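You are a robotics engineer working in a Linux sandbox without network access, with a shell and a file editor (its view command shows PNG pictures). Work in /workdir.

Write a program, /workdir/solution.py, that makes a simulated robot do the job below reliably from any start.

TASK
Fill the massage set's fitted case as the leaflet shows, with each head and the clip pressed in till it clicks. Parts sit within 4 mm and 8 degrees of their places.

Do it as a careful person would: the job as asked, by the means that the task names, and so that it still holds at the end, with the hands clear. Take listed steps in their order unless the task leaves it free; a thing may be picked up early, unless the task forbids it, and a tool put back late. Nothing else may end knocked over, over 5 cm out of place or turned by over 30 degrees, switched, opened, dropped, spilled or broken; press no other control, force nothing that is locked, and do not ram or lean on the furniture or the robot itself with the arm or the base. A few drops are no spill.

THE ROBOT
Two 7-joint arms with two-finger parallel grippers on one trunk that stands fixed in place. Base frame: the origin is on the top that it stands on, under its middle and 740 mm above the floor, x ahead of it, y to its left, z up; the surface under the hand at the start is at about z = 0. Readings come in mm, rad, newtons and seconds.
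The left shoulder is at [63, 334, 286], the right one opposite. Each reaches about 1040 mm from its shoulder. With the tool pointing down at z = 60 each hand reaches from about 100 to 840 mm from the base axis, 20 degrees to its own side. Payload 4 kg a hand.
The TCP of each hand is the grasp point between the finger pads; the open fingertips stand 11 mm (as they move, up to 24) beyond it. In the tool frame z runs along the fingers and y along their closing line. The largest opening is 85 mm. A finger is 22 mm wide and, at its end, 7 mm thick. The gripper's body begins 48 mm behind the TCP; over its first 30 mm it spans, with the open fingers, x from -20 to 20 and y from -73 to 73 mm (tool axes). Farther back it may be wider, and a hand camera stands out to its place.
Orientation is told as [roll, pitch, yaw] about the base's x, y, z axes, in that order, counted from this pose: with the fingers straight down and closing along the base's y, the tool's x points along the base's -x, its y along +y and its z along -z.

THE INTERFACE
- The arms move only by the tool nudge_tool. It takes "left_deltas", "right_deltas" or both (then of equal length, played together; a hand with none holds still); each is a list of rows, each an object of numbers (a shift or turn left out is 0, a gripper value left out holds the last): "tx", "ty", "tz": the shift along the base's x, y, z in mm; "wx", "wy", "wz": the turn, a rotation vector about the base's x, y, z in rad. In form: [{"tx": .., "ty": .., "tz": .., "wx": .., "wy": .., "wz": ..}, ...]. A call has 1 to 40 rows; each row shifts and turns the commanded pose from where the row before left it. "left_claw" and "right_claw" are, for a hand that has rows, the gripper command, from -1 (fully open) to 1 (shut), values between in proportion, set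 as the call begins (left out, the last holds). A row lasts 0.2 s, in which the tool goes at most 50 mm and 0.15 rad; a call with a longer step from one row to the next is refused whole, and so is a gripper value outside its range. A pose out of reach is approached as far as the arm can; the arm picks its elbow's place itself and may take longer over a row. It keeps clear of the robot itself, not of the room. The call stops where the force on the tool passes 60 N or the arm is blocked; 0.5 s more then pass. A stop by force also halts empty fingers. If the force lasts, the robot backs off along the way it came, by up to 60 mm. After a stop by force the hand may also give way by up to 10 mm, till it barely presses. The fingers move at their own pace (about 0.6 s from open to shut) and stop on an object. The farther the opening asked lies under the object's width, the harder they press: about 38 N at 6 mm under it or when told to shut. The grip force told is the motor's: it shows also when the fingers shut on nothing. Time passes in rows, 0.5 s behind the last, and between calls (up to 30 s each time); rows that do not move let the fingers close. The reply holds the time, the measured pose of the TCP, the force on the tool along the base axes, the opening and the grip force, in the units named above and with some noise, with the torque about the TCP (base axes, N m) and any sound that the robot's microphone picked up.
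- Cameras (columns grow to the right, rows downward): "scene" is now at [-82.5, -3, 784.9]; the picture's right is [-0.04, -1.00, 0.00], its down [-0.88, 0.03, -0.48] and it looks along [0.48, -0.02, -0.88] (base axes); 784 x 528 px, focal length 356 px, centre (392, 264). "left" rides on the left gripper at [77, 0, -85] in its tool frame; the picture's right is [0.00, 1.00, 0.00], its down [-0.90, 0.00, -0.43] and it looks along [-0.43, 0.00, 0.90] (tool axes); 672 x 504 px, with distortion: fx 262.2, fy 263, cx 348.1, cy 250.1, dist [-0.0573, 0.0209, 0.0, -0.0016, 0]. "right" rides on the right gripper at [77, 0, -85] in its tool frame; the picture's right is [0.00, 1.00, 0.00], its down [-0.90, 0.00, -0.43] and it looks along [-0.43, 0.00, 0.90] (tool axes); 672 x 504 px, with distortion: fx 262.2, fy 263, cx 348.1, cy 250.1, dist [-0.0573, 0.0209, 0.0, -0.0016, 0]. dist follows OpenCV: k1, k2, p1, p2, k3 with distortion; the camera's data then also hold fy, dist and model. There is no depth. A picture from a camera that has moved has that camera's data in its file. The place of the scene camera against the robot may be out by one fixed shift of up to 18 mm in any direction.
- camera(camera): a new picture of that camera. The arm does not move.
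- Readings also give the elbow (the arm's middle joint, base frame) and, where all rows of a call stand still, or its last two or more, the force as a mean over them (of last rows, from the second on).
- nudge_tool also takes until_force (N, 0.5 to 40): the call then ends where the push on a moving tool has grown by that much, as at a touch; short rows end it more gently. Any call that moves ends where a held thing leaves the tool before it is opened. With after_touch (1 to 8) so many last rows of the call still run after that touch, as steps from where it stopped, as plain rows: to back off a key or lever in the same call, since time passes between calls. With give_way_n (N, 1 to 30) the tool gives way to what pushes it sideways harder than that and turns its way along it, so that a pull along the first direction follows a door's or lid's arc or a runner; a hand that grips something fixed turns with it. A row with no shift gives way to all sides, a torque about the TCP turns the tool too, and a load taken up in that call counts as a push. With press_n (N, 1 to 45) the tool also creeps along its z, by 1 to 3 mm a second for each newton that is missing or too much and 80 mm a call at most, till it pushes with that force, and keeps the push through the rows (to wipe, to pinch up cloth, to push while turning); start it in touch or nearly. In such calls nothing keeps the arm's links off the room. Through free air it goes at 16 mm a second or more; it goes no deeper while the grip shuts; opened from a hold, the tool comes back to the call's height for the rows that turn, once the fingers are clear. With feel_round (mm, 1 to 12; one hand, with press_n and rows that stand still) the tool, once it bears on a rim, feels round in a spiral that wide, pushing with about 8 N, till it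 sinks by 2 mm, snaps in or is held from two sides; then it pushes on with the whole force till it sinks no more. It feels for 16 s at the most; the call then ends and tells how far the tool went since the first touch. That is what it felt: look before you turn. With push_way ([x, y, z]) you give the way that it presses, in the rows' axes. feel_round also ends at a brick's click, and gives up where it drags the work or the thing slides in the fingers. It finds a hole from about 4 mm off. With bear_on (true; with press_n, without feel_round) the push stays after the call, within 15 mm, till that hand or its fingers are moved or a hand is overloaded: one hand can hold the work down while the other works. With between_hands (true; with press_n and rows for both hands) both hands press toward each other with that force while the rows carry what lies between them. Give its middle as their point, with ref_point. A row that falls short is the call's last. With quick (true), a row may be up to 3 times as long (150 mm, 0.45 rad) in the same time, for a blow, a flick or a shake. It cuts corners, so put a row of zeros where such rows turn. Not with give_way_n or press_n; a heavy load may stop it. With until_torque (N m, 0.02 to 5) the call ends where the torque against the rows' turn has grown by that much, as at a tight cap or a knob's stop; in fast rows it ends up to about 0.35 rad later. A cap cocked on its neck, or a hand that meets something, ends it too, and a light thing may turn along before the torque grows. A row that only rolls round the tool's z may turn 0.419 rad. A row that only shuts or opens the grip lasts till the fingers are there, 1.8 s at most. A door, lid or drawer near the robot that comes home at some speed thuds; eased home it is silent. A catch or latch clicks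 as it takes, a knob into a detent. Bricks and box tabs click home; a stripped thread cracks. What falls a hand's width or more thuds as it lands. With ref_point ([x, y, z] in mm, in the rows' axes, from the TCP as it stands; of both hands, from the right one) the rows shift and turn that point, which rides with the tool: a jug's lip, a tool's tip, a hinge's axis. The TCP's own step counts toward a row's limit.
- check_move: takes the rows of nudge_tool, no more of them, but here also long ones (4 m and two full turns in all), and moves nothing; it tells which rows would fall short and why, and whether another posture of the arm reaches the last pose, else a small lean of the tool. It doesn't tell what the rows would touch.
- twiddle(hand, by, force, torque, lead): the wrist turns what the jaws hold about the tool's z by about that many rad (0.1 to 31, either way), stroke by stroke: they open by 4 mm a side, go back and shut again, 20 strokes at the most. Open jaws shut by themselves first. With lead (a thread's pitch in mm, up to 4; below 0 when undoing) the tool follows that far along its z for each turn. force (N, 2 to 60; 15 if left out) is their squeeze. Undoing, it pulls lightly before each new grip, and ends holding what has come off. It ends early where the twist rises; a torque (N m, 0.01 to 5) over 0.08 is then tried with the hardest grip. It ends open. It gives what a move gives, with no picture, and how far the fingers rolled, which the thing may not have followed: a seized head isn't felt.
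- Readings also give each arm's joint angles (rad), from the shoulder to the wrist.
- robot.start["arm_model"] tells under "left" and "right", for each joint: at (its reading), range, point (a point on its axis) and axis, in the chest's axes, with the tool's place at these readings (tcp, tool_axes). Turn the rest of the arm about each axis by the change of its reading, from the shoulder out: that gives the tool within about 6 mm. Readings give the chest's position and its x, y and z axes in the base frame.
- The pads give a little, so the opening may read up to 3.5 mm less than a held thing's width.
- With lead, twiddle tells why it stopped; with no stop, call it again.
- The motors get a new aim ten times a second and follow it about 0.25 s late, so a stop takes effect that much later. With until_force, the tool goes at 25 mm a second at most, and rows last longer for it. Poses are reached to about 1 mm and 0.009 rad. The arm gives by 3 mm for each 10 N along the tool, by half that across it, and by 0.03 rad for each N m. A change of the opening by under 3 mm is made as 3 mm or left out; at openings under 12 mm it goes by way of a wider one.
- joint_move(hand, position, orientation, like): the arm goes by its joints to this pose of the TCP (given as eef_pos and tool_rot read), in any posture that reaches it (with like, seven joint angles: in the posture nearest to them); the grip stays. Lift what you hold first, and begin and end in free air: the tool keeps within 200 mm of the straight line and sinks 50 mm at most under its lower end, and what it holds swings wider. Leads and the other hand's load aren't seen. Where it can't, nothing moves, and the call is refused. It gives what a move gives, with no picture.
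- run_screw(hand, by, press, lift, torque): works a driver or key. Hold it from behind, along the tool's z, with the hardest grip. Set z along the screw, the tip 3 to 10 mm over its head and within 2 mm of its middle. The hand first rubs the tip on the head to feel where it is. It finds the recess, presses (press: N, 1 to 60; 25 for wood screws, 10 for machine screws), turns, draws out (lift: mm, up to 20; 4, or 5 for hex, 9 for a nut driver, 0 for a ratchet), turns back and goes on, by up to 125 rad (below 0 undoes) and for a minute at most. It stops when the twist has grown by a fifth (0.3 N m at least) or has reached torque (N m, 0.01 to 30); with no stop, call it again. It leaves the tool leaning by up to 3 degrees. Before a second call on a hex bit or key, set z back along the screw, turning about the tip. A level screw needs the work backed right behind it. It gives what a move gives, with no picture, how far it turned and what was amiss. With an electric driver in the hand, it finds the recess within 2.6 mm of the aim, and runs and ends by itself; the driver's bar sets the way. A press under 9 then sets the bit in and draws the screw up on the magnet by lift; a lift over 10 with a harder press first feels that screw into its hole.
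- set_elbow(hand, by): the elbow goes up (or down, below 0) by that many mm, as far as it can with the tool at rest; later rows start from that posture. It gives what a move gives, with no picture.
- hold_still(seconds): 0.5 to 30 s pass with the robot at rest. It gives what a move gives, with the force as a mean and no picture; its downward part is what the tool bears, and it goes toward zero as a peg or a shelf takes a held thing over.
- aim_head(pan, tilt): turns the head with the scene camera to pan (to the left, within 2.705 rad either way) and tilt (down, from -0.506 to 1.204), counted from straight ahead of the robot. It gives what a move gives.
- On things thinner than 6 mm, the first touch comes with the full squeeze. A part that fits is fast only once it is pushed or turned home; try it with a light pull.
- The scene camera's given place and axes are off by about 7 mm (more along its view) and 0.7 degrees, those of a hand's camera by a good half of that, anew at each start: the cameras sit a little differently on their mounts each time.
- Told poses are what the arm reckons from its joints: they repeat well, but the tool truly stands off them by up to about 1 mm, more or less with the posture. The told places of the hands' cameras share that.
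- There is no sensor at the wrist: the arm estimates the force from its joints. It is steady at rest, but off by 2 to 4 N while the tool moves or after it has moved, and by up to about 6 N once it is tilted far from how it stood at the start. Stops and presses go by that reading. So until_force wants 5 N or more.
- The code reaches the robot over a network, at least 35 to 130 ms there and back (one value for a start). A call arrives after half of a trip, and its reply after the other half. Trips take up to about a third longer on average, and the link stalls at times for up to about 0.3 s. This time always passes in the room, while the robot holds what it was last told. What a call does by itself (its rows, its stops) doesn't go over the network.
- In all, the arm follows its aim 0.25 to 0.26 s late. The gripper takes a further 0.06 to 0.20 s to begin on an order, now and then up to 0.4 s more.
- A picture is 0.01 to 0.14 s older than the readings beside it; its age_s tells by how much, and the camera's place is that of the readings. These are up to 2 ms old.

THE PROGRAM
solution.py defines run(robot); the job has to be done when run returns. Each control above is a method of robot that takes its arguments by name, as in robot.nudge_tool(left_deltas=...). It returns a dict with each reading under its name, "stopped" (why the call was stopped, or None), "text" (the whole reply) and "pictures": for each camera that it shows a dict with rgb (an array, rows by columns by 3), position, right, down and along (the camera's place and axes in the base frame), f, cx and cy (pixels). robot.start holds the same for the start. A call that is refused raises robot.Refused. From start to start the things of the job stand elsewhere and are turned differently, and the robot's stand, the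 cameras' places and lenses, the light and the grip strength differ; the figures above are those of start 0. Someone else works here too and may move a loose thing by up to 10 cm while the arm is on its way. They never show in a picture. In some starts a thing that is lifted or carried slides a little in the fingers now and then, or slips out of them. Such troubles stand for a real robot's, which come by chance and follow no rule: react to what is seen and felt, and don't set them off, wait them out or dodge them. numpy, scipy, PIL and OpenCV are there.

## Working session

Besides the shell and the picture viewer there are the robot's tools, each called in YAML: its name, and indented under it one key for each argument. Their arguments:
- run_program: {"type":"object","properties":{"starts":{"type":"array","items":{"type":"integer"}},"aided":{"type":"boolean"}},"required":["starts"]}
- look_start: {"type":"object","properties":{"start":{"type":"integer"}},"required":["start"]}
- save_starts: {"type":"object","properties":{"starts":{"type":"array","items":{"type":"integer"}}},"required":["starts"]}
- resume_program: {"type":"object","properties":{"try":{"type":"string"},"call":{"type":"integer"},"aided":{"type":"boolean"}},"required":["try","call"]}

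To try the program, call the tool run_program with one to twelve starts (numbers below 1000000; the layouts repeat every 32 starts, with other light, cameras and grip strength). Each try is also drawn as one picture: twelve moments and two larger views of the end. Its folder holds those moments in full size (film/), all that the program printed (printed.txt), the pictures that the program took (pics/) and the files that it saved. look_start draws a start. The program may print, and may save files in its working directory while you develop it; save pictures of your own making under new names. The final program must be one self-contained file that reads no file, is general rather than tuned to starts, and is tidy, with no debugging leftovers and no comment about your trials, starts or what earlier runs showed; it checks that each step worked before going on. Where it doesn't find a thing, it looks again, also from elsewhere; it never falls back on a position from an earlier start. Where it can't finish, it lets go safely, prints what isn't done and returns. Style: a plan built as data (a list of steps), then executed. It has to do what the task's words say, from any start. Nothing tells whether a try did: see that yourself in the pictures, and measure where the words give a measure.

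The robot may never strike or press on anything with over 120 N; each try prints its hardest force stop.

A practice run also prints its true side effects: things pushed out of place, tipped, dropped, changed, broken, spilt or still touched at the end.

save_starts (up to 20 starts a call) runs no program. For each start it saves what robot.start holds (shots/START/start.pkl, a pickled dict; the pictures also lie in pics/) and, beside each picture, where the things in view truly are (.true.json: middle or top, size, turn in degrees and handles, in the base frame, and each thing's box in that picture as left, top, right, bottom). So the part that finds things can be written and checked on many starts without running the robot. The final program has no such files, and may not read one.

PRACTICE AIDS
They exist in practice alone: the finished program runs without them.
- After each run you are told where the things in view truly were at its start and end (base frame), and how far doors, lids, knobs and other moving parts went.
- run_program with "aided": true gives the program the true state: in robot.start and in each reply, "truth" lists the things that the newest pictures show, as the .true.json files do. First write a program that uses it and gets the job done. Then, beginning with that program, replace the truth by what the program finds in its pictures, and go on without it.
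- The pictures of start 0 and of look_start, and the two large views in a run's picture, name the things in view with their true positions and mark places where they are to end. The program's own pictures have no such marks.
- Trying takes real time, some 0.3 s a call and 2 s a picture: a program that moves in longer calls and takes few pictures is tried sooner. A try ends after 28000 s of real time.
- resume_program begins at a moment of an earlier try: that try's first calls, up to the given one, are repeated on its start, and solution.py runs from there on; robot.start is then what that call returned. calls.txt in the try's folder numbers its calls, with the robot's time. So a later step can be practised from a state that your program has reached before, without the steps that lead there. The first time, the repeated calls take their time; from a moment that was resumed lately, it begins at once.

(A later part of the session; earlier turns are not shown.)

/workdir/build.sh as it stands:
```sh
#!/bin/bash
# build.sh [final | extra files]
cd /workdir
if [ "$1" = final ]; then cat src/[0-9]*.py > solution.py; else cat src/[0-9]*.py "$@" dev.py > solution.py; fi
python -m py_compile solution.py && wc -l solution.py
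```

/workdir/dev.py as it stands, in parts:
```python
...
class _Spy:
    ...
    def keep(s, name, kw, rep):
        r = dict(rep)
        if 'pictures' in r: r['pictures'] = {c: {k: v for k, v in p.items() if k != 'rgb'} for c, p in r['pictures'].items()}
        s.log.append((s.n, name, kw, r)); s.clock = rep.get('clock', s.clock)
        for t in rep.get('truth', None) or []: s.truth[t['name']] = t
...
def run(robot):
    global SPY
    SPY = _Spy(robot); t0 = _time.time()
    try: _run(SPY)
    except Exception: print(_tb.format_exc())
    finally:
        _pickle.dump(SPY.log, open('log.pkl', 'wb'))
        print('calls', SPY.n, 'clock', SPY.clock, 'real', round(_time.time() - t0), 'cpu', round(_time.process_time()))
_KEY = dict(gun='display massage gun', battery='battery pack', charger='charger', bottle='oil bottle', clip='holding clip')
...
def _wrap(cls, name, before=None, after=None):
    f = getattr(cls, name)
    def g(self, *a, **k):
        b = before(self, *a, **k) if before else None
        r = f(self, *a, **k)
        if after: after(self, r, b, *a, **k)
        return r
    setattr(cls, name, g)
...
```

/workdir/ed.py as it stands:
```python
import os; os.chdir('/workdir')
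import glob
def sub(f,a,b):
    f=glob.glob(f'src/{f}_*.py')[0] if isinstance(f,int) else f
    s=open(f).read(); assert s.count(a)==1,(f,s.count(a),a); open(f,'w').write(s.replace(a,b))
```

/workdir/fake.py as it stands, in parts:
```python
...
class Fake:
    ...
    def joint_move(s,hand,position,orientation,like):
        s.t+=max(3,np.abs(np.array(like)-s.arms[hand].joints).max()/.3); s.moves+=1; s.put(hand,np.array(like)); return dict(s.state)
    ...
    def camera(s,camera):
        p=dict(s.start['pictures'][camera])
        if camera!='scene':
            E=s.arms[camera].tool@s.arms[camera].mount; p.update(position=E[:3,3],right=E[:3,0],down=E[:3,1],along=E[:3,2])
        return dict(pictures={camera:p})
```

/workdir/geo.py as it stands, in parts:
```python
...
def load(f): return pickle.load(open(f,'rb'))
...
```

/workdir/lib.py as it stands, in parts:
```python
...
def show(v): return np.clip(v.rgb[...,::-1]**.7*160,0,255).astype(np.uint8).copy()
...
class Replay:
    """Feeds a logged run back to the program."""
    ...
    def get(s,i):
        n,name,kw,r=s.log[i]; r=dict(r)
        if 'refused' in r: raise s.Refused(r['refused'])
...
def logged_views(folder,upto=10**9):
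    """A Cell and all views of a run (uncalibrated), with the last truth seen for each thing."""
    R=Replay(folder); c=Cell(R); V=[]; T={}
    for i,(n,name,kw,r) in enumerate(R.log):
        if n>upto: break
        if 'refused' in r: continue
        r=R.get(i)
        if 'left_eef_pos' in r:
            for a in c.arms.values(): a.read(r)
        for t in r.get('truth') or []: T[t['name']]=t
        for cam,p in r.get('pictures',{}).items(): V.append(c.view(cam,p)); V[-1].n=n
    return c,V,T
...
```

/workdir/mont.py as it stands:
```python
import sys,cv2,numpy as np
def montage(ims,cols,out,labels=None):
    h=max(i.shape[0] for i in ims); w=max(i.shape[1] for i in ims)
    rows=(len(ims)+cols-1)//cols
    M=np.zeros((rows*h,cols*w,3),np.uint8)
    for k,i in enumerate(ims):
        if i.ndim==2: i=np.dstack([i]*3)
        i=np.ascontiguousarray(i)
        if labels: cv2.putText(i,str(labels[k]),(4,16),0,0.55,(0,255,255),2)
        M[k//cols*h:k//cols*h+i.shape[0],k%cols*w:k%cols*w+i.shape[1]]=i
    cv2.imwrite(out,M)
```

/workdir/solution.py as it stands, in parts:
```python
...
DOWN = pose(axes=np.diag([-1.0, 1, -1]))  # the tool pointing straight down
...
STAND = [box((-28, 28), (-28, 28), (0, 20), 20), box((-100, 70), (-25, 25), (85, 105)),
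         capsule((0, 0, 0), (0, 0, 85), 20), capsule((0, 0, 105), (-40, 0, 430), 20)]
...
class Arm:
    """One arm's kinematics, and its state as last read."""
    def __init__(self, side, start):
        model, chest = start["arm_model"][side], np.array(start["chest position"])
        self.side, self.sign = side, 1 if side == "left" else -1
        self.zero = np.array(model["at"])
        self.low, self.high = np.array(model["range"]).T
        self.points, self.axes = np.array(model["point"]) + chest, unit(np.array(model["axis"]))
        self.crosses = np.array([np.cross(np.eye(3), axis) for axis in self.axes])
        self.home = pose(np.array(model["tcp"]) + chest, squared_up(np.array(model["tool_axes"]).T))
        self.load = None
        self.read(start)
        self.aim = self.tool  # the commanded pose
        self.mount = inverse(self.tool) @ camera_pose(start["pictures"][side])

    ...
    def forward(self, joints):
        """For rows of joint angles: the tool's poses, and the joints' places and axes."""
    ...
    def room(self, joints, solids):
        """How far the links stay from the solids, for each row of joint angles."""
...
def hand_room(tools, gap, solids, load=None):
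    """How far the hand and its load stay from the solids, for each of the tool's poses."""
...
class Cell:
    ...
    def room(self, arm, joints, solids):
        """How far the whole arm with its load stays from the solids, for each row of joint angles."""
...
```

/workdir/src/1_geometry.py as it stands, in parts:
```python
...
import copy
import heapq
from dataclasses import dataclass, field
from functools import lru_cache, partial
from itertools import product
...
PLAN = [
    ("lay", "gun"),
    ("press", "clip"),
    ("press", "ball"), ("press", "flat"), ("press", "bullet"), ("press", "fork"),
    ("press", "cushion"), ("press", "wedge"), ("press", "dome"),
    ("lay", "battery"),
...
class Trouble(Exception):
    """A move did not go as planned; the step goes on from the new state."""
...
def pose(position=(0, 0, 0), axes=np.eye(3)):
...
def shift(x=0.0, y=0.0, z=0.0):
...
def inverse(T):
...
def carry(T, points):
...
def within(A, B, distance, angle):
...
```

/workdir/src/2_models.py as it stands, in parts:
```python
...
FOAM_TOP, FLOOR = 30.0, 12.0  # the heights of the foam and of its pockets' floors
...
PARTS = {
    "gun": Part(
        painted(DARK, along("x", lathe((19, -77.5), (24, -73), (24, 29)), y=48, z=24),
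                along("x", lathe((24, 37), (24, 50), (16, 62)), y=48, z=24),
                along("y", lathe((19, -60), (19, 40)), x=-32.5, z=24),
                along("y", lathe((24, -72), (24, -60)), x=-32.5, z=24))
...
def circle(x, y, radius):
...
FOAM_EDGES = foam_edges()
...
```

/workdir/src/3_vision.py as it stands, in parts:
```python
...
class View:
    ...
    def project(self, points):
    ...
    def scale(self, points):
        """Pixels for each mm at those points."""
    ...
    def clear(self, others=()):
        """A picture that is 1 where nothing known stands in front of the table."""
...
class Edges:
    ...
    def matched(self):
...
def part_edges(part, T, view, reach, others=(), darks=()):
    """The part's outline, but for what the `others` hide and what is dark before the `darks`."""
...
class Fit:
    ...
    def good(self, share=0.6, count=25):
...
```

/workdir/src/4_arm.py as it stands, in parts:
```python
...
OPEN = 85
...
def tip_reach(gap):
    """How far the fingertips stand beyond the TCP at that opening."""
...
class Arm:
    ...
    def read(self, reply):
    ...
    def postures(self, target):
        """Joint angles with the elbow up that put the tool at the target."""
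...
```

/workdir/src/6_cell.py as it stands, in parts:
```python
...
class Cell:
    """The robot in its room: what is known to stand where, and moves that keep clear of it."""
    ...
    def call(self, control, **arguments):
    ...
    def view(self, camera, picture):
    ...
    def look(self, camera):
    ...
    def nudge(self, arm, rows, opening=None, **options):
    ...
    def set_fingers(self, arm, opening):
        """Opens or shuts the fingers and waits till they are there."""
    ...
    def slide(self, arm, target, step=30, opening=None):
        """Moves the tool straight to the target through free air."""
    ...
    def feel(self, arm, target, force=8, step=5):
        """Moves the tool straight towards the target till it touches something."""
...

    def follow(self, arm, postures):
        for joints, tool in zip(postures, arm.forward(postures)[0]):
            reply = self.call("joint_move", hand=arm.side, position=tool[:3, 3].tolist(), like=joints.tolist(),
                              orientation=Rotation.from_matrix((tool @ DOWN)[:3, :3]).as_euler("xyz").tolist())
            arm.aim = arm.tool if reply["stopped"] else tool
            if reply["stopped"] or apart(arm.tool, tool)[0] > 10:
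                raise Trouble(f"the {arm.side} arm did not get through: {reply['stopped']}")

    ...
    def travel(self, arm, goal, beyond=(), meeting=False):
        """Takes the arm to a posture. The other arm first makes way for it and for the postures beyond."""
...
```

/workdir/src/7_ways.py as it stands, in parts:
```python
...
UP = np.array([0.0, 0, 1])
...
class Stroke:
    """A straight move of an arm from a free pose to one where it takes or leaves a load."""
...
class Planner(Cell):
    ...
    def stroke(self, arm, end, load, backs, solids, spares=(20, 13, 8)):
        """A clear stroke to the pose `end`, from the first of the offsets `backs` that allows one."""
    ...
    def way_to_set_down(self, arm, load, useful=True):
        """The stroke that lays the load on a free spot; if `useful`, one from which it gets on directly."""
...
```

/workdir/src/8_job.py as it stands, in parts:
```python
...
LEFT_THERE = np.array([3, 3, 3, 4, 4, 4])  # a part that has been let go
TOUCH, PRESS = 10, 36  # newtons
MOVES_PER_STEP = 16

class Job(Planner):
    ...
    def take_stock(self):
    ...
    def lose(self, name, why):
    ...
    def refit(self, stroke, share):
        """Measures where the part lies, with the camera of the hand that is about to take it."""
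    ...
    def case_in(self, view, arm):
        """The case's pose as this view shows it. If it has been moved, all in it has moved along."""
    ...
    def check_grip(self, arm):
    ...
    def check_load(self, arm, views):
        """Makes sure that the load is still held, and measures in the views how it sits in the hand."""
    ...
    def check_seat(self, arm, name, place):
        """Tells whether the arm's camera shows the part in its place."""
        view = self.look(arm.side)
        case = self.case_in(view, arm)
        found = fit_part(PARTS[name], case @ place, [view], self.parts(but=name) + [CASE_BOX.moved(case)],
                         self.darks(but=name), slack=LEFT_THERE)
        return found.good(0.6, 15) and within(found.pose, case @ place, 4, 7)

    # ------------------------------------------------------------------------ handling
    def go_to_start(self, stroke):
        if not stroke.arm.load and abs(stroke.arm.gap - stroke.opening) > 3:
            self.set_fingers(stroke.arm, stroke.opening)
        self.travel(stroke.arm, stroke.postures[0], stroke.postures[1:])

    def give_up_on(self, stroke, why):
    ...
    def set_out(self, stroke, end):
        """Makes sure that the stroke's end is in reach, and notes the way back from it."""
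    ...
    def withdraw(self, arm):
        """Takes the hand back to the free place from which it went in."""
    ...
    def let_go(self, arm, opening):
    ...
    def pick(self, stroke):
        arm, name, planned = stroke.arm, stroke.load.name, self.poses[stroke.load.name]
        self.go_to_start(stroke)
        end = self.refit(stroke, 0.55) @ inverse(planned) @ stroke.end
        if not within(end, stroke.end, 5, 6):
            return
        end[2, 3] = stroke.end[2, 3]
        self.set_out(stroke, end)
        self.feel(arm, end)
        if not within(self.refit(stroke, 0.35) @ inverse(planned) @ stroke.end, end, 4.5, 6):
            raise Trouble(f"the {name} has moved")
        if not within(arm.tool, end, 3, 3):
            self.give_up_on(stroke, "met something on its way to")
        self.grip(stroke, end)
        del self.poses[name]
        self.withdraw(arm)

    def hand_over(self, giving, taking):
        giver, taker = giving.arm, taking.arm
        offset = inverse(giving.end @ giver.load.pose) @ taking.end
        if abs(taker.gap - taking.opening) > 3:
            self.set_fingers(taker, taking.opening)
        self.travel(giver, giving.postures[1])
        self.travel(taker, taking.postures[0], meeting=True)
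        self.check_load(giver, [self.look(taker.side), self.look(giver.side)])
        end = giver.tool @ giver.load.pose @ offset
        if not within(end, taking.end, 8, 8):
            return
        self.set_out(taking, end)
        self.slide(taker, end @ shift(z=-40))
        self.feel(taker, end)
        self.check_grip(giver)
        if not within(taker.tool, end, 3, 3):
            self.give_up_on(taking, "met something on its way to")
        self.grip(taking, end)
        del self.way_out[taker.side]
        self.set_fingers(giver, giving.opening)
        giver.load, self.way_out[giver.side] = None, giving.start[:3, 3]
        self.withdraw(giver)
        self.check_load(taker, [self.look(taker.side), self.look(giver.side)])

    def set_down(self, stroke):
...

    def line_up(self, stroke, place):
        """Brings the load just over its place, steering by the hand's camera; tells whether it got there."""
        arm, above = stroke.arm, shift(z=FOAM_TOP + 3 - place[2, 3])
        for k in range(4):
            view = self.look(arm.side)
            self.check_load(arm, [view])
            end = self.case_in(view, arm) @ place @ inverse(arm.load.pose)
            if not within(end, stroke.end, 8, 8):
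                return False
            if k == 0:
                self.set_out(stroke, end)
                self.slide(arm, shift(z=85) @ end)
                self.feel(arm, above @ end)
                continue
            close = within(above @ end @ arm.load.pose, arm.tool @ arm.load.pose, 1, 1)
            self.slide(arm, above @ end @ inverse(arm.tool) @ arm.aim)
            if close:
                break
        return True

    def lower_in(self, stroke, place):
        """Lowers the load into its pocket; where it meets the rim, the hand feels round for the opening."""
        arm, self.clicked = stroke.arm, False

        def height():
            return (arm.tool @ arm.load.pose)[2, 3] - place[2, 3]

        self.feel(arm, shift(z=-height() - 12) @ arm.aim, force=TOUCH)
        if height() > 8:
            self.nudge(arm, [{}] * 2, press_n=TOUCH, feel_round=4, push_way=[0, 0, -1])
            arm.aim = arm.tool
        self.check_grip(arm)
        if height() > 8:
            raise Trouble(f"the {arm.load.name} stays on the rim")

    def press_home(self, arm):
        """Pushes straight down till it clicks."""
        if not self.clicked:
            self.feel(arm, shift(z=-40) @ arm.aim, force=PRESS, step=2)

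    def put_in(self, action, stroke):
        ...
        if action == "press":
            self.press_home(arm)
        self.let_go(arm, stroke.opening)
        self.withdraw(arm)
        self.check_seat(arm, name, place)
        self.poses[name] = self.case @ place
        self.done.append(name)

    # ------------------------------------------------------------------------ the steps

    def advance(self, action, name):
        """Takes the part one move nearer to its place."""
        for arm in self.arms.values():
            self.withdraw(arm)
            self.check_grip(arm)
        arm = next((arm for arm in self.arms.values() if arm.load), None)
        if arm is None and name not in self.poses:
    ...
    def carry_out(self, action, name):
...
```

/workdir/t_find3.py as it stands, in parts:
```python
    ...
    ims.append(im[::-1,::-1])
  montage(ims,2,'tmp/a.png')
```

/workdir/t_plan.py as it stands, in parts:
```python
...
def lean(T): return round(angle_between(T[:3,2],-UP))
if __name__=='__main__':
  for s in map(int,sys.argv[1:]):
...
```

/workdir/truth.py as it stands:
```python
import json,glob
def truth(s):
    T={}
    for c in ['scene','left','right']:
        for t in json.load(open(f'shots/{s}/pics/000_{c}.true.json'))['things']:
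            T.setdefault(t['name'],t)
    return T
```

```bash
cd /workdir && cat >> dev.py <<'E'
    REC = []
    def _rec(kind, name, T, views, s): REC.extend((getattr(v, 'n', 0), kind, name, T.copy(), v.eye.copy()) for v in views)
    _wrap(Job, 'look', after=lambda s, r, b, c: setattr(r, 'n', SPY.n))
    _wrap(Job, 'check_load', after=lambda s, r, b, a, v: _rec('load', a.load.name, a.tool @ a.load.pose, v, s))
    _wrap(Job, 'case_in', after=lambda s, r, b, v, a: _rec('case', 'case', r, [v], s))
    _wrap(Job, 'refit', after=lambda s, r, b, k, h: _rec('refit', k.load.name, r, [s.latest[k.arm.side]], s))
E
python - <<'E'
from ed import sub
sub('dev.py',"        _pickle.dump(SPY.log, open('log.pkl', 'wb'))\n","        _pickle.dump(SPY.log, open('log.pkl', 'wb')); _pickle.dump(globals().get('REC'), open('rec.pkl', 'wb'))\n")
E
cat > replay.py <<'E'
# replay.py FOLDER: runs the current dev build on a logged run; writes rec.pkl into the folder
import sys,os,subprocess,pickle,glob
from lib import Replay
os.makedirs('/workdir/tmp/rp'+sys.argv[1],exist_ok=True); R=Replay(sys.argv[1]); os.chdir('/workdir/tmp/rp'+sys.argv[1])
G={}; exec(compile(''.join(open(f).read() for f in sorted(glob.glob('/workdir/src/[0-9]*.py'))+['/workdir/dev.py']),'solution','exec'),G)
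try: G['run'](R)
except SystemExit as e: print(e)
pickle.dump(G['REC'],open(R.f+'/rec.pkl','wb'))
E
cat > ov.py <<'E'
# ov.py FOLDER n1 n2 ... : overlays of recorded fits
from lib import *
def draw(folder,ns,size=480,z=4):
    R=Replay(folder); rec=pickle.load(open(R.f+'/rec.pkl','rb')); c=Cell(R); ims=[]
    for i,(n,name,kw,r) in enumerate(R.log):
        if 'left_eef_pos' in r:
            for a in c.arms.values(): a.read(r)
        if n not in ns: continue
        (cam,p),=R.get(i)['pictures'].items(); v=c.view(cam,p); rs=[x for x in rec if x[0]==n]
        if not rs: ims.append(cv2.resize(show(v),(size,size*3//4))); continue
        v.eye=rs[0][4]; P=[x for x in rs if x[1]!='case']; C=[x for x in rs if x[1]=='case']
        if not P: ims.append(cv2.resize(show(v),(size,size*3//4))); continue
        part,T=PARTS[P[-1][2]],P[-1][3]; mid=carry(T,part.middle); cc=v.project(mid); zz=min(z,size/2.3/part.size/v.scale(mid))
        M=np.array([[zz,0,size/2-cc[0]*zz],[0,zz,size/2-cc[1]*zz]]); im=cv2.warpAffine(show(v),M,(size,size),flags=cv2.INTER_CUBIC)
        e=part_edges(part,T,v,2.5)
        for q,m in zip(v.project(e.points),e.matched()): cv2.circle(im,tuple(np.round(M@[*q,1]).astype(int)),1,(255,255,255) if m else (255,0,255),-1)
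        for x in C[-1:]:
            for q in v.project(carry(x[3],FOAM_EDGES[0])): cv2.circle(im,tuple(np.round(M@[*q,1]).astype(int)),1,(0,255,0),-1)
        cv2.putText(im,f'{folder[-2:]} {n}',(4,18),0,.6,(0,255,255),2); ims.append(im)
    return ims
if __name__=='__main__':
    ims=[]; f=None; ns=[]
    for a in sys.argv[1:]+['end']:
        if a.isdigit(): ns.append(int(a)); continue
        if f: ims+=draw(f,ns)
        f,ns=a,[]
    montage(ims,4,'tmp/a.png'); print(len(ims))
E
(python replay.py 013_start1 > tmp/r1.txt 2>&1 & python replay.py 013_start2 > tmp/r2.txt 2>&1; wait); tail -2 tmp/r1.txt; grep -A14 "stroke left ball\|stroke left bullet" runs/013_start2/printed.txt | grep -v stroke| cut -c1-220 | head -48
```

```text
calls 364 clock 676.6 real 80 cpu 80
[132 285s]  load 1 (0.42 n25 0.0/0.0) (0.95 n55 1.3/0.9) [-1.2 -0.2 -1.  -0.7  0.6  0. ] err [-1.3 -1.8 -0.5] tilt 1/1 gap 37.7
[136 289s]  load 1 (1.00 n27 0.0/0.0) (1.00 n26 0.9/1.0) [ 0.  0. -0.  0.  0. -0.] err [-0.7 -1.9 -1.5] tilt 0/1 gap 37.7
[138 292s]  feel {'force': 10} miss [ 0.06  0.51 27.82] gap 37.7 True bottom 27.1
   TEXT 139 nudge_tool ['the left tool went since the first touch: [-3.0, 5.0, -0.5]']
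ball: the ball stays on the rim
[144 313s]  load 1 (0.28 n14 0.0/0.0) (1.00 n59 1.1/1.7) [-0.7 -0.1 -0.7 -1.3  1.  -0.1] err [-1.5 -1.9 -1.1] tilt 2/1 gap 37.7
[148 317s]  load 1 (0.68 n17 0.0/0.0) (1.00 n25 1.2/0.8) [ 0.7 -0.1  0.1  0.1  0.8  0.2] err [-1.4 -1.1 -0.7] tilt 1/1 gap 37.7
[150 318s]  load 1 (0.96 n25 0.0/0.0) (1.00 n24 0.8/0.7) [ 0.  0. -0. -0. -0. -0.] err [-0.8 -1.1 -0.8] tilt 0/2 gap 37.7
[152 321s]  feel {'force': 10} miss [-0.02  0.59 15.54] gap 37.7 True bottom 15.7
   TEXT 153 nudge_tool ['heard: snap']
[153 326s]  feel {'force': 36, 'step': 2} miss [ 1.4 -1.1 25.4] gap 37.1 True bottom 1.0
[158 331s]  SEAT ball True (1.00 n52 1.3/0.9) click True err [-0.3  0.1 -0. ] tilt 3
[158 331s] ===== flat
[162 340s]  refit (1.00 n100 2.9/1.2) [-0.7  1.5  0.3]
[165 345s]  refit (0.82 n130 0.2/0.1) [-0.5  1.6  0.3]
[168 350s] handover [370.  19. 158.] [-42.   0.   5.  60.  60.  75.]
[169 352s] park right
[174 366s]  load 2 (0.67 n70 0.0/0.0) (1.00 n99 0.6/0.8) [ 0.6 -0.2 -0.4 -0.  -0.7  0.4] err [-0.4 -1.7  1.4] tilt 38/40 gap 19.7
--
[226 453s]  load 1 (0.77 n72 0.0/0.0) (0.95 n90 1.0/0.8) [ 0.2  0.4  0.3 -0.1  0.8  0.1] err [ 0.2 -0.3  2.1] tilt 1/0 gap 24.1
[230 458s]  load 1 (0.96 n94 0.0/0.0) (0.98 n94 0.5/1.0) [ 0. -0. -0.  0. -0. -0.] err [ 0.2 -0.3  2.1] tilt 0/1 gap 24.1
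[232 460s]  feel {'force': 10} miss [ 0.43 -0.11 29.08] gap 24.1 True bottom 28.7
   TEXT 233 nudge_tool ['the left tool went since the first touch: [-0.8, -2.1, -1.4]']
   TEXT 234 nudge_tool ['heard: snap']
[234 483s]  feel {'force': 36, 'step': 2} miss [ 0.7  0.6 20.2] gap 23.5 True bottom -1.6
[238 488s]  SEAT bullet True (1.00 n47 0.6/2.8) click True err [0.9 0.1 0. ] tilt 1
[238 488s] ===== fork
[240 492s]  refit (0.98 n125 1.6/0.0) [-0.2 -0.1 -0.1]
[243 497s]  refit (0.93 n158 1.8/0.4) [-1.5  1.1 -0.1]
[247 503s] handover [370. -28. 154.] [-45.  -0.  17.  71.  71.  68.]
[252 514s]  load 2 (0.51 n79 0.0/0.0) (0.90 n139 2.0/1.2) [-2.  -0.7 -0.1 -0.9  0.7  0.5] err [0.5 1.1 1.2] tilt 47/47 gap 20.0
[261 523s]  load 2 (0.41 n89 0.0/0.0) (0.91 n195 0.9/0.8) [ 0.2  0.8 -0.3  0.  -0.6 -0.5] err [0.3 1.4 1.1] tilt 47/47 gap 18.0
```

```bash
cd /workdir && python ov.py 013_start1 89 126 165 206 246 293 330 326 013_start2 132 136 150 230
```

```text
12
```

View /workdir/tmp/a.png

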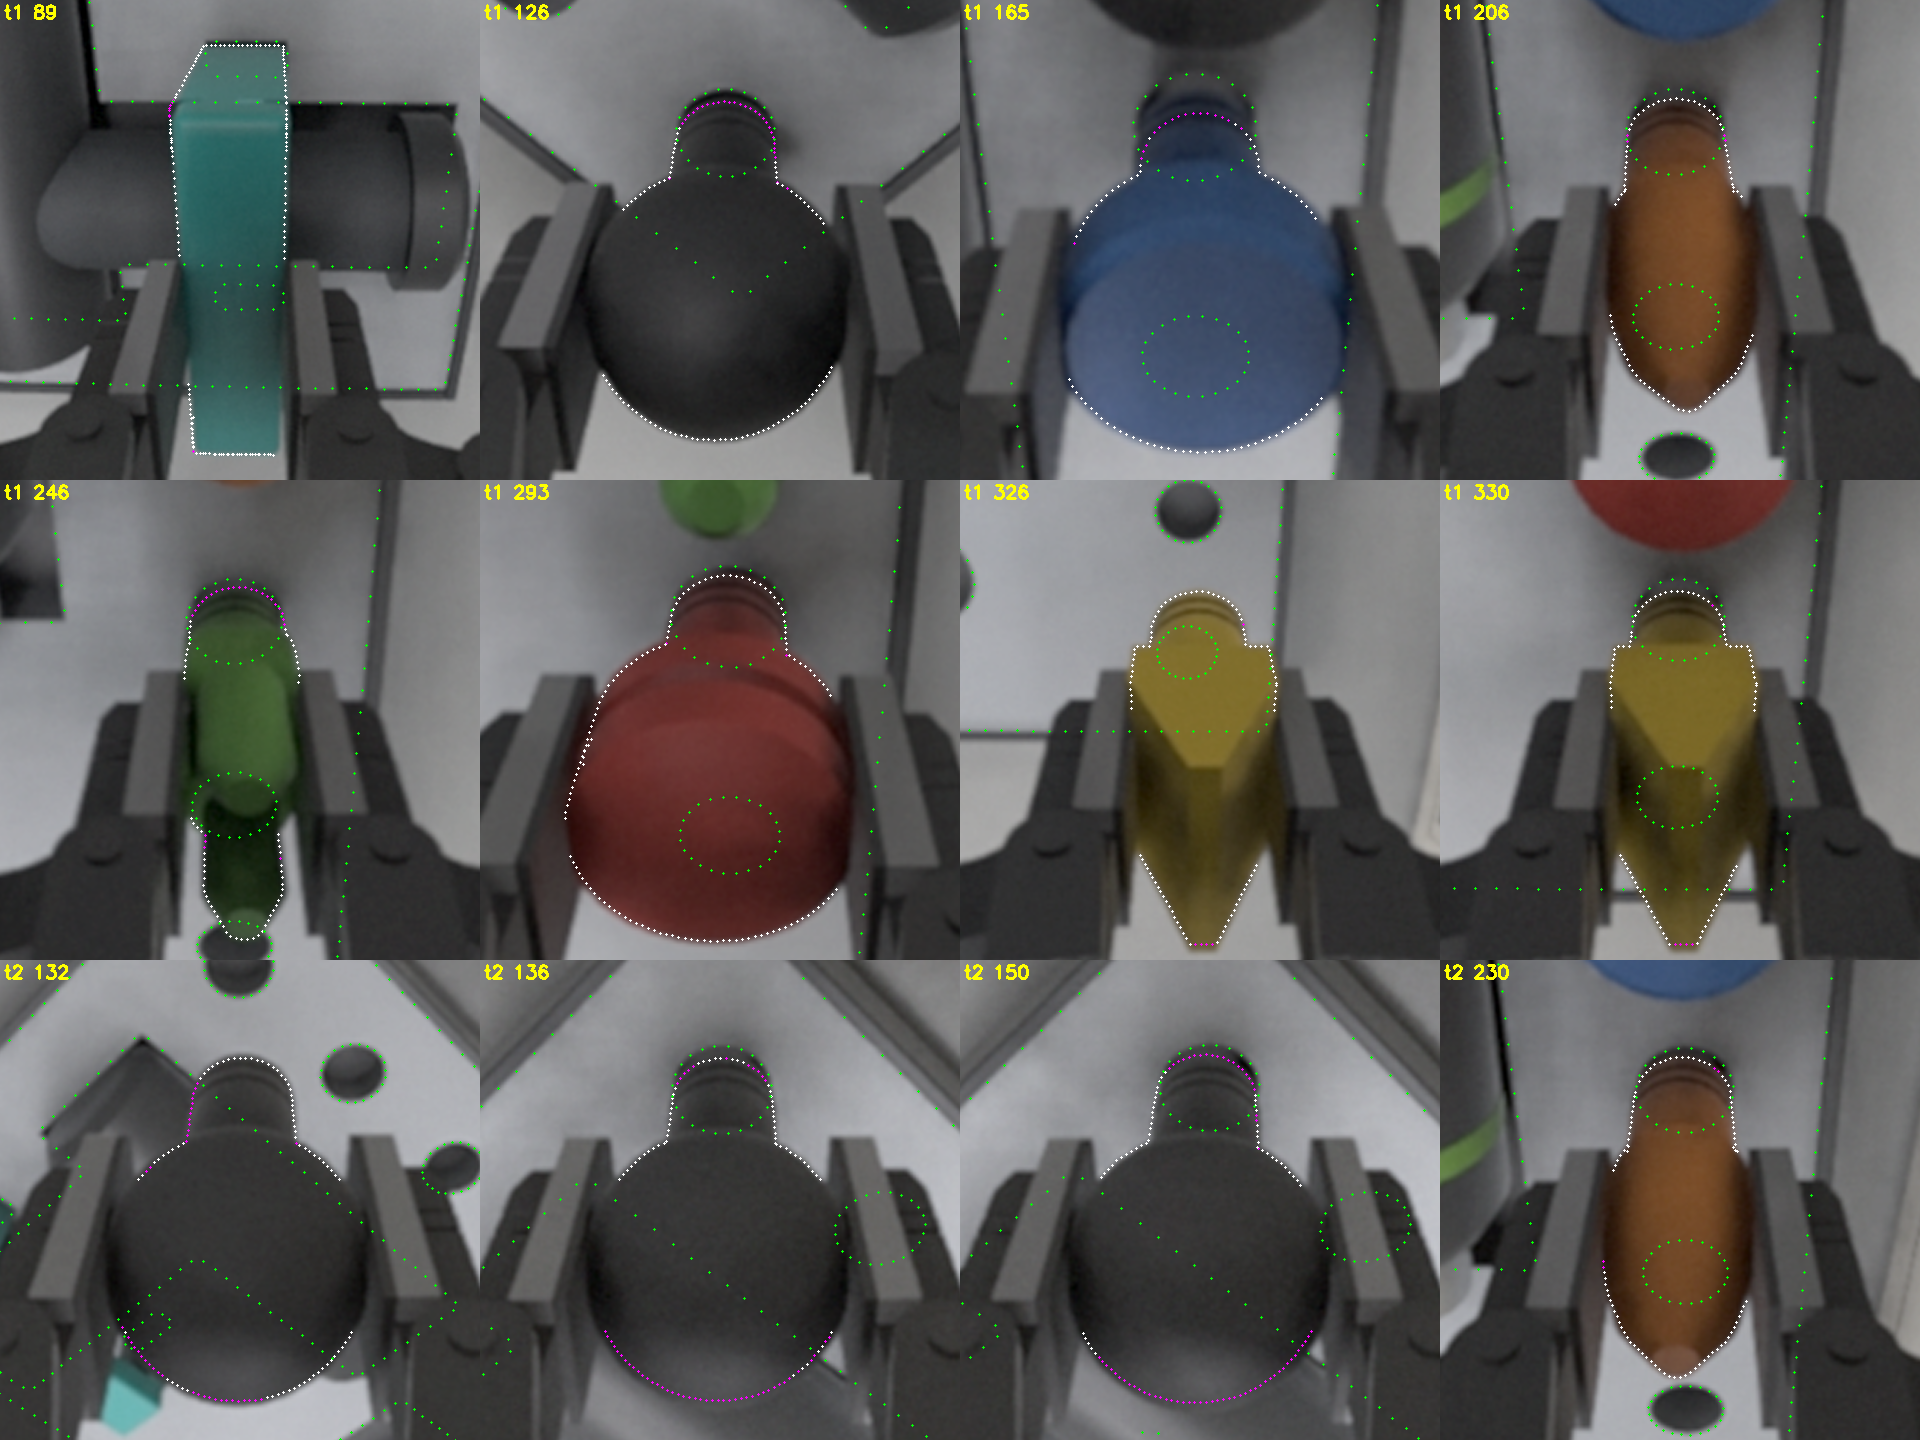

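```bash
cd /workdir && cat > exp_ref.py <<'E'
def run(robot):
    print(list(robot.start)[:40])
    import pickle
    st = dict(robot.start); st['arm_model'] = ARM; st.setdefault('pictures', {})
    st['pictures'] = {'left': robot.camera(camera='left')['pictures']['left']}
    arm = Arm('left', st)
    goal = np.array([0.34, 0.43, 0., 2.2, -1.28, 0.69, -0.81]); q0 = arm.joints.copy()
    print(q0)
    Q = np.linspace(q0, goal, 11)
    print('room stand', np.minimum(arm.room(Q, STAND), hand_room(arm.forward(Q)[0], 20, STAND)), arm.forward(Q)[0][:, :3, 3].round())
    for f in (0.9, 0.75, 0.6, 0.45, 0.3, 0.15):
        j = q0 + f * (goal - q0); tool = arm.forward(j[None])[0][0]
        try:
            r = robot.joint_move(hand='left', position=tool[:3, 3].tolist(), like=j.tolist(), orientation=Rotation.from_matrix((tool @ DOWN)[:3, :3]).as_euler("xyz").tolist())
            print(f, 'ok', r['left_joint angles']); break
        except robot.Refused as e: print(f, e)
    j = goal; tool = arm.forward(j[None])[0][0]
    r = robot.joint_move(hand='left', position=tool[:3, 3].tolist(), like=j.tolist(), orientation=Rotation.from_matrix((tool @ DOWN)[:3, :3]).as_euler("xyz").tolist())
    print('goal ok', r['left_joint angles'])
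E
python - <<'E'
import pickle
L=pickle.load(open('/workdir/runs/013_start1/log.pkl','rb'))
open('/workdir/exp_ref.py','a').write('\nARM = '+repr(L[0][3]['arm_model'])+'\n')
E
cat src/[1-7]*.py exp_ref.py > solution.py; sed -n 348,353p runs/013_start1/calls.txt | cut -c1-200
```

```text
348 674.4 s nudge_tool
349 676.6 s joint_move
```

resume_program:
  try: "013_start1"
  call: 349
  aided: true

```text
start 1: the program ran to its end; ended at 684 s after 3 calls; force stops 0; side effects: mg dome is still touched; picture: runs/014_start1/film.png
truly, at the start (base frame, mm): fitted case middle [370.0, 70.0, 15.0], turned -90.0 degrees; display massage gun middle [566.0, 426.0, 24.0], turned 125.0 degrees; battery pack middle [347.0, 408.0, 18.0], turned 177.0 degrees; charger middle [195.0, -405.0, 32.0], turned -170.0 degrees; oil bottle middle [587.0, -310.0, 38.0], turned -146.0 degrees; ball head middle [427.0, -271.0, 16.0], turned -74.0 degrees; flat head middle [286.0, -222.0, 15.0], turned -42.0 degrees; bullet head middle [463.0, -180.0, 12.0], turned -36.0 degrees; fork head middle [323.0, -397.0, 10.0], turned -124.0 degrees; cushion head middle [500.0, -352.0, 18.0], turned -54.0 degrees; wedge head middle [98.0, -146.0, 11.0], turned 48.0 degrees; dome head middle [156.0, -4.0, 14.0], turned -116.0 degrees; holding clip middle [115.0, 160.0, 10.0], turned -109.0 degrees; leaflet middle [649.0, 18.0, 133.0], turned -90.0 degrees; bulb cage middle [365.0, -475.0, 38.0], turned -90.0 degrees; bulb cage middle [365.0, -565.0, 38.0], turned -90.0 degrees
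truly, at the end (base frame, mm): fitted case middle [370.0, 70.0, 15.0], turned -90.0 degrees; display massage gun middle [342.0, 150.0, 36.0], turned -90.0 degrees; battery pack middle [347.0, 408.0, 18.0], turned 177.0 degrees; charger middle [195.0, -405.0, 32.0], turned -170.0 degrees; oil bottle middle [587.0, -310.0, 38.0], turned -146.0 degrees; ball head middle [452.0, 222.0, 46.0], turned 134.0 degrees; flat head middle [452.0, 173.0, 38.0], turned -146.0 degrees; bullet head middle [452.0, 122.0, 46.0], turned 178.0 degrees; fork head middle [452.0, 71.0, 45.0], turned 90.0 degrees; cushion head middle [452.0, 19.0, 43.0], turned -179.0 degrees; wedge head middle [452.0, -32.0, 45.0], turned 91.0 degrees; dome head middle [372.0, 2.0, 158.0], turned 92.0 degrees; holding clip middle [325.0, 182.0, 39.0], turned 90.0 degrees; leaflet middle [649.0, 18.0, 133.0], turned -90.0 degrees
['stopped', 'text', 'clock', 'left_eef_pos', 'left_tool_rot', 'left_force', 'left_moment', 'left_finger_gap', 'left_grasp_force', 'left_joint angles', 'left_elbow', 'right_eef_pos', 'right_tool_rot', 'right_force', 'right_moment', 'right_finger_gap', 'right_grasp_force', 'right_joint angles', 'right_elbow', 'chest position', 'chest axes', 'head pan, tilt', 'truth', 'pictures', 'arm_model']
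[ 1.283  0.38  -0.033  2.066  0.017  0.695  0.702]
room stand [40. 40. 40. 40. 40. 40. 40. 40. 40. 40. 40.] [[151. -16. 126.]
 [158.  -8. 123.]
 [166.  -3. 121.]
 [176.  -3. 122.]
 [190.  -4. 124.]
 [208.  -7. 128.]
 [232.  -9. 133.]
 [260.  -9. 139.]
 [294.  -6. 145.]
 [331.   3. 152.]
 [371.  18. 158.]]
0.9 ok [0.445, 0.424, 0.007, 2.187, -1.152, 0.691, -0.66]
goal ok [0.339, 0.428, 0.0, 2.204, -1.288, 0.688, -0.803]
```

```bash
cd /workdir && python - <<'E'
from ed import sub
sub(6,'''    def follow(self, arm, postures):
        for joints, tool in zip(postures, arm.forward(postures)[0]):
            reply = self.call("joint_move", hand=arm.side, position=tool[:3, 3].tolist(), like=joints.tolist(),
                              orientation=Rotation.from_matrix((tool @ DOWN)[:3, :3]).as_euler("xyz").tolist())
''','''    def follow(self, arm, postures, splits=2):
        """Moves the joints straight from posture to posture; a move that is refused is tried in halves."""
        for joints, tool in zip(postures, arm.forward(postures)[0]):
            try:
                reply = self.call("joint_move", hand=arm.side, position=tool[:3, 3].tolist(), like=joints.tolist(),
                                  orientation=Rotation.from_matrix((tool @ DOWN)[:3, :3]).as_euler("xyz").tolist())
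            except Trouble:
                if not splits:
                    raise
                self.follow(arm, np.linspace(arm.joints, joints, 3)[1:], splits - 1)
                continue
''')
s=open('src/8_job.py').read()
a=s.index('    def line_up('); b=s.index('    # ------------------------------------------------------------------------ the steps')
s=s[:a]+'''    def line_up(self, stroke, place):
        """Brings the load just over its place, steering by the hand's camera; tells whether it got there."""
        arm, above = stroke.arm, shift(z=FOAM_TOP + 4 - place[2, 3])
        view = self.look(arm.side)
        self.check_load(arm, [view])
        end = self.case_in(view, arm) @ place @ inverse(arm.load.pose)
        if not within(end, stroke.end, 8, 8):
            return False
        self.set_out(stroke, end)
        self.slide(arm, shift(z=85) @ end)
        self.feel(arm, above @ end)
        for _ in range(3):
            wanted = above @ self.case_in(self.look(arm.side), arm) @ place @ inverse(arm.load.pose)
            close = within(wanted @ arm.load.pose, arm.tool @ arm.load.pose, 1, 1)
            self.slide(arm, wanted @ inverse(arm.tool) @ arm.aim)
            if close:
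                break
        return True

    def lower_in(self, arm, place):
        """Lowers the load into its pocket; where it meets the rim, the hand feels round for the opening."""
        def height():
            self.check_grip(arm)
            return (arm.tool @ arm.load.pose)[2, 3] - place[2, 3]

        self.feel(arm, shift(z=-height() - 12) @ arm.aim, force=TOUCH, step=3)
        if height() > 8:
            self.nudge(arm, [{}] * 2, press_n=TOUCH, feel_round=4, push_way=[0, 0, -1])
            arm.aim = arm.tool
        if height() > 8:
            raise Trouble(f"the {arm.load.name} stays on the rim")

    def press(self, arm, force):
        self.feel(arm, shift(z=-3 - force / STIFFNESS) @ arm.aim, force=force, step=2)

    def press_on_top(self, arm, name):
        """Presses a part that sits in its hole home with the shut fingers."""
        top = carry(self.poses[name], PARTS[name].cloud)[:, 2].max()
        over = shift(*self.poses[name][:2, 3], top + 30) @ pose(axes=arm.aim[:3, :3]) @ shift(z=-tip_reach(0))
        self.way_out[arm.side] = arm.aim[:3, 3]
        self.slide(arm, pose(over[:3, 3] * (1, 1, 0) + arm.aim[2, 3] * UP, over[:3, :3]), opening=0)
        self.set_fingers(arm, 0)
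        self.feel(arm, shift(z=-42) @ over)
        self.press(arm, HARDEST_PRESS)
        self.withdraw(arm)

    def put_in(self, action, stroke):
        arm, name = stroke.arm, stroke.load.name
        place = inverse(self.case) @ stroke.end @ stroke.load.pose
        self.go_to_start(stroke)
        if not self.line_up(stroke, place):
            return
        self.clicked = False
        self.lower_in(arm, place)
        for force in PRESSES if action == "press" else ():
            self.press(arm, force)
            if self.clicked:
                break
        self.let_go(arm, stroke.opening)
        self.poses[name] = self.case @ place
        self.withdraw(arm)
        if action == "press" and not self.clicked:
            self.press_on_top(arm, name)
        self.check_seat(arm, name, place)
        self.done.append(name)

'''+s[b:]
a=s.index('def run(robot)')
s=s[:a].rstrip('\n')+'''

    def stand_down(self):
        """Lays down whatever is still held and takes the hands clear."""
        for arm, _ in product(self.arms.values(), range(4)):
            try:
                self.withdraw(arm)
                self.check_grip(arm)
                if arm.load:
                    self.set_down(self.way_to_set_down(arm, arm.load, useful=False) or self.way_straight_down(arm))
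            except Trouble as trouble:
                print(trouble)


def run(robot):
    job = Job(robot)
    try:
        job.take_stock()
        for action, name in PLAN:
            job.carry_out(action, name)
    except (Trouble, DeadEnd) as reason:
        print(f"Stopping: {reason}.")
    job.stand_down()
    missing = [name for _, name in PLAN if name not in job.done]
    print(f"Not in the case: {', '.join(missing)}." if missing else "The case is filled.")
'''
open('src/8_job.py','w').write(s)
sub(8,'TOUCH, PRESS = 10, 36  # newtons\n','TOUCH, PRESSES, HARDEST_PRESS = 10, (18, 30), 40  # N; beyond about 30 N a head slides in the fingers\nSTIFFNESS = 1.75  # N for each mm by which the tool is told to go deeper\n')
sub(8,'''        self.travel(stroke.arm, stroke.postures[0], stroke.postures[1:])
''','''        with self.relying_on(stroke):
            self.travel(stroke.arm, stroke.postures[0], stroke.postures[1:])

    @contextmanager
    def relying_on(self, stroke):
        """Where the arms don't get to the stroke, another one is chosen next."""
        try:
            yield
        except Trouble:
            if not any(arm.load and arm.gap < arm.load.width / 2 for arm in self.arms.values()):
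                self.failed.append(stroke)
            raise
''')
sub(8,'''        self.travel(giver, giving.postures[1])
        self.travel(taker, taking.postures[0], meeting=True)
''','''        with self.relying_on(taking):
            self.travel(giver, giving.postures[1])
            self.travel(taker, taking.postures[0], meeting=True)
''')
sub(1,'import heapq\n','import heapq\nfrom contextlib import contextmanager\n')
sub(8,'''        if not within(self.refit(stroke, 0.35) @ inverse(planned) @ stroke.end, end, 4.5, 6):''','''        if not within(self.refit(stroke, 0.35) @ inverse(planned) @ stroke.end, end, 9, 8):''')
sub(8,'''        """Tells whether the arm's camera shows the part in its place."""''','''        """Makes sure that the arm's camera shows the part in its place, unless it has clicked in."""''')
sub(8,'''        return found.good(0.6, 15) and within(found.pose, case @ place, 4, 7)
''','''        if self.clicked or found.good(0.6, 12) and within(found.pose, case @ place, 4.5, 7):
            return
        self.poses[name] = found.pose
        if not found.good(0.6, 12):
            self.lose(name, "does not show in its place")
        raise Trouble(f"the {name} sits askew")
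''')
open('src/7_ways.py','w').write(open('src/7_ways.py').read().rstrip('\n') if 0 else '') if 0 else None
s=open('src/7_ways.py').read().rstrip('\n')+'''

    def way_straight_down(self, arm):
        """The stroke that lowers the load onto whatever lies under it."""
        end = shift(z=-carry(arm.tool @ arm.load.pose, PARTS[arm.load.name].cloud)[:, 2].min()) @ arm.tool
        return Stroke(arm, arm.load, arm.tool, end, np.array([arm.joints] * 2), min(arm.load.width + 15, OPEN), 0)


'''
open('src/7_ways.py','w').write(s)
E
./build.sh
```

```text
1871 solution.py
```

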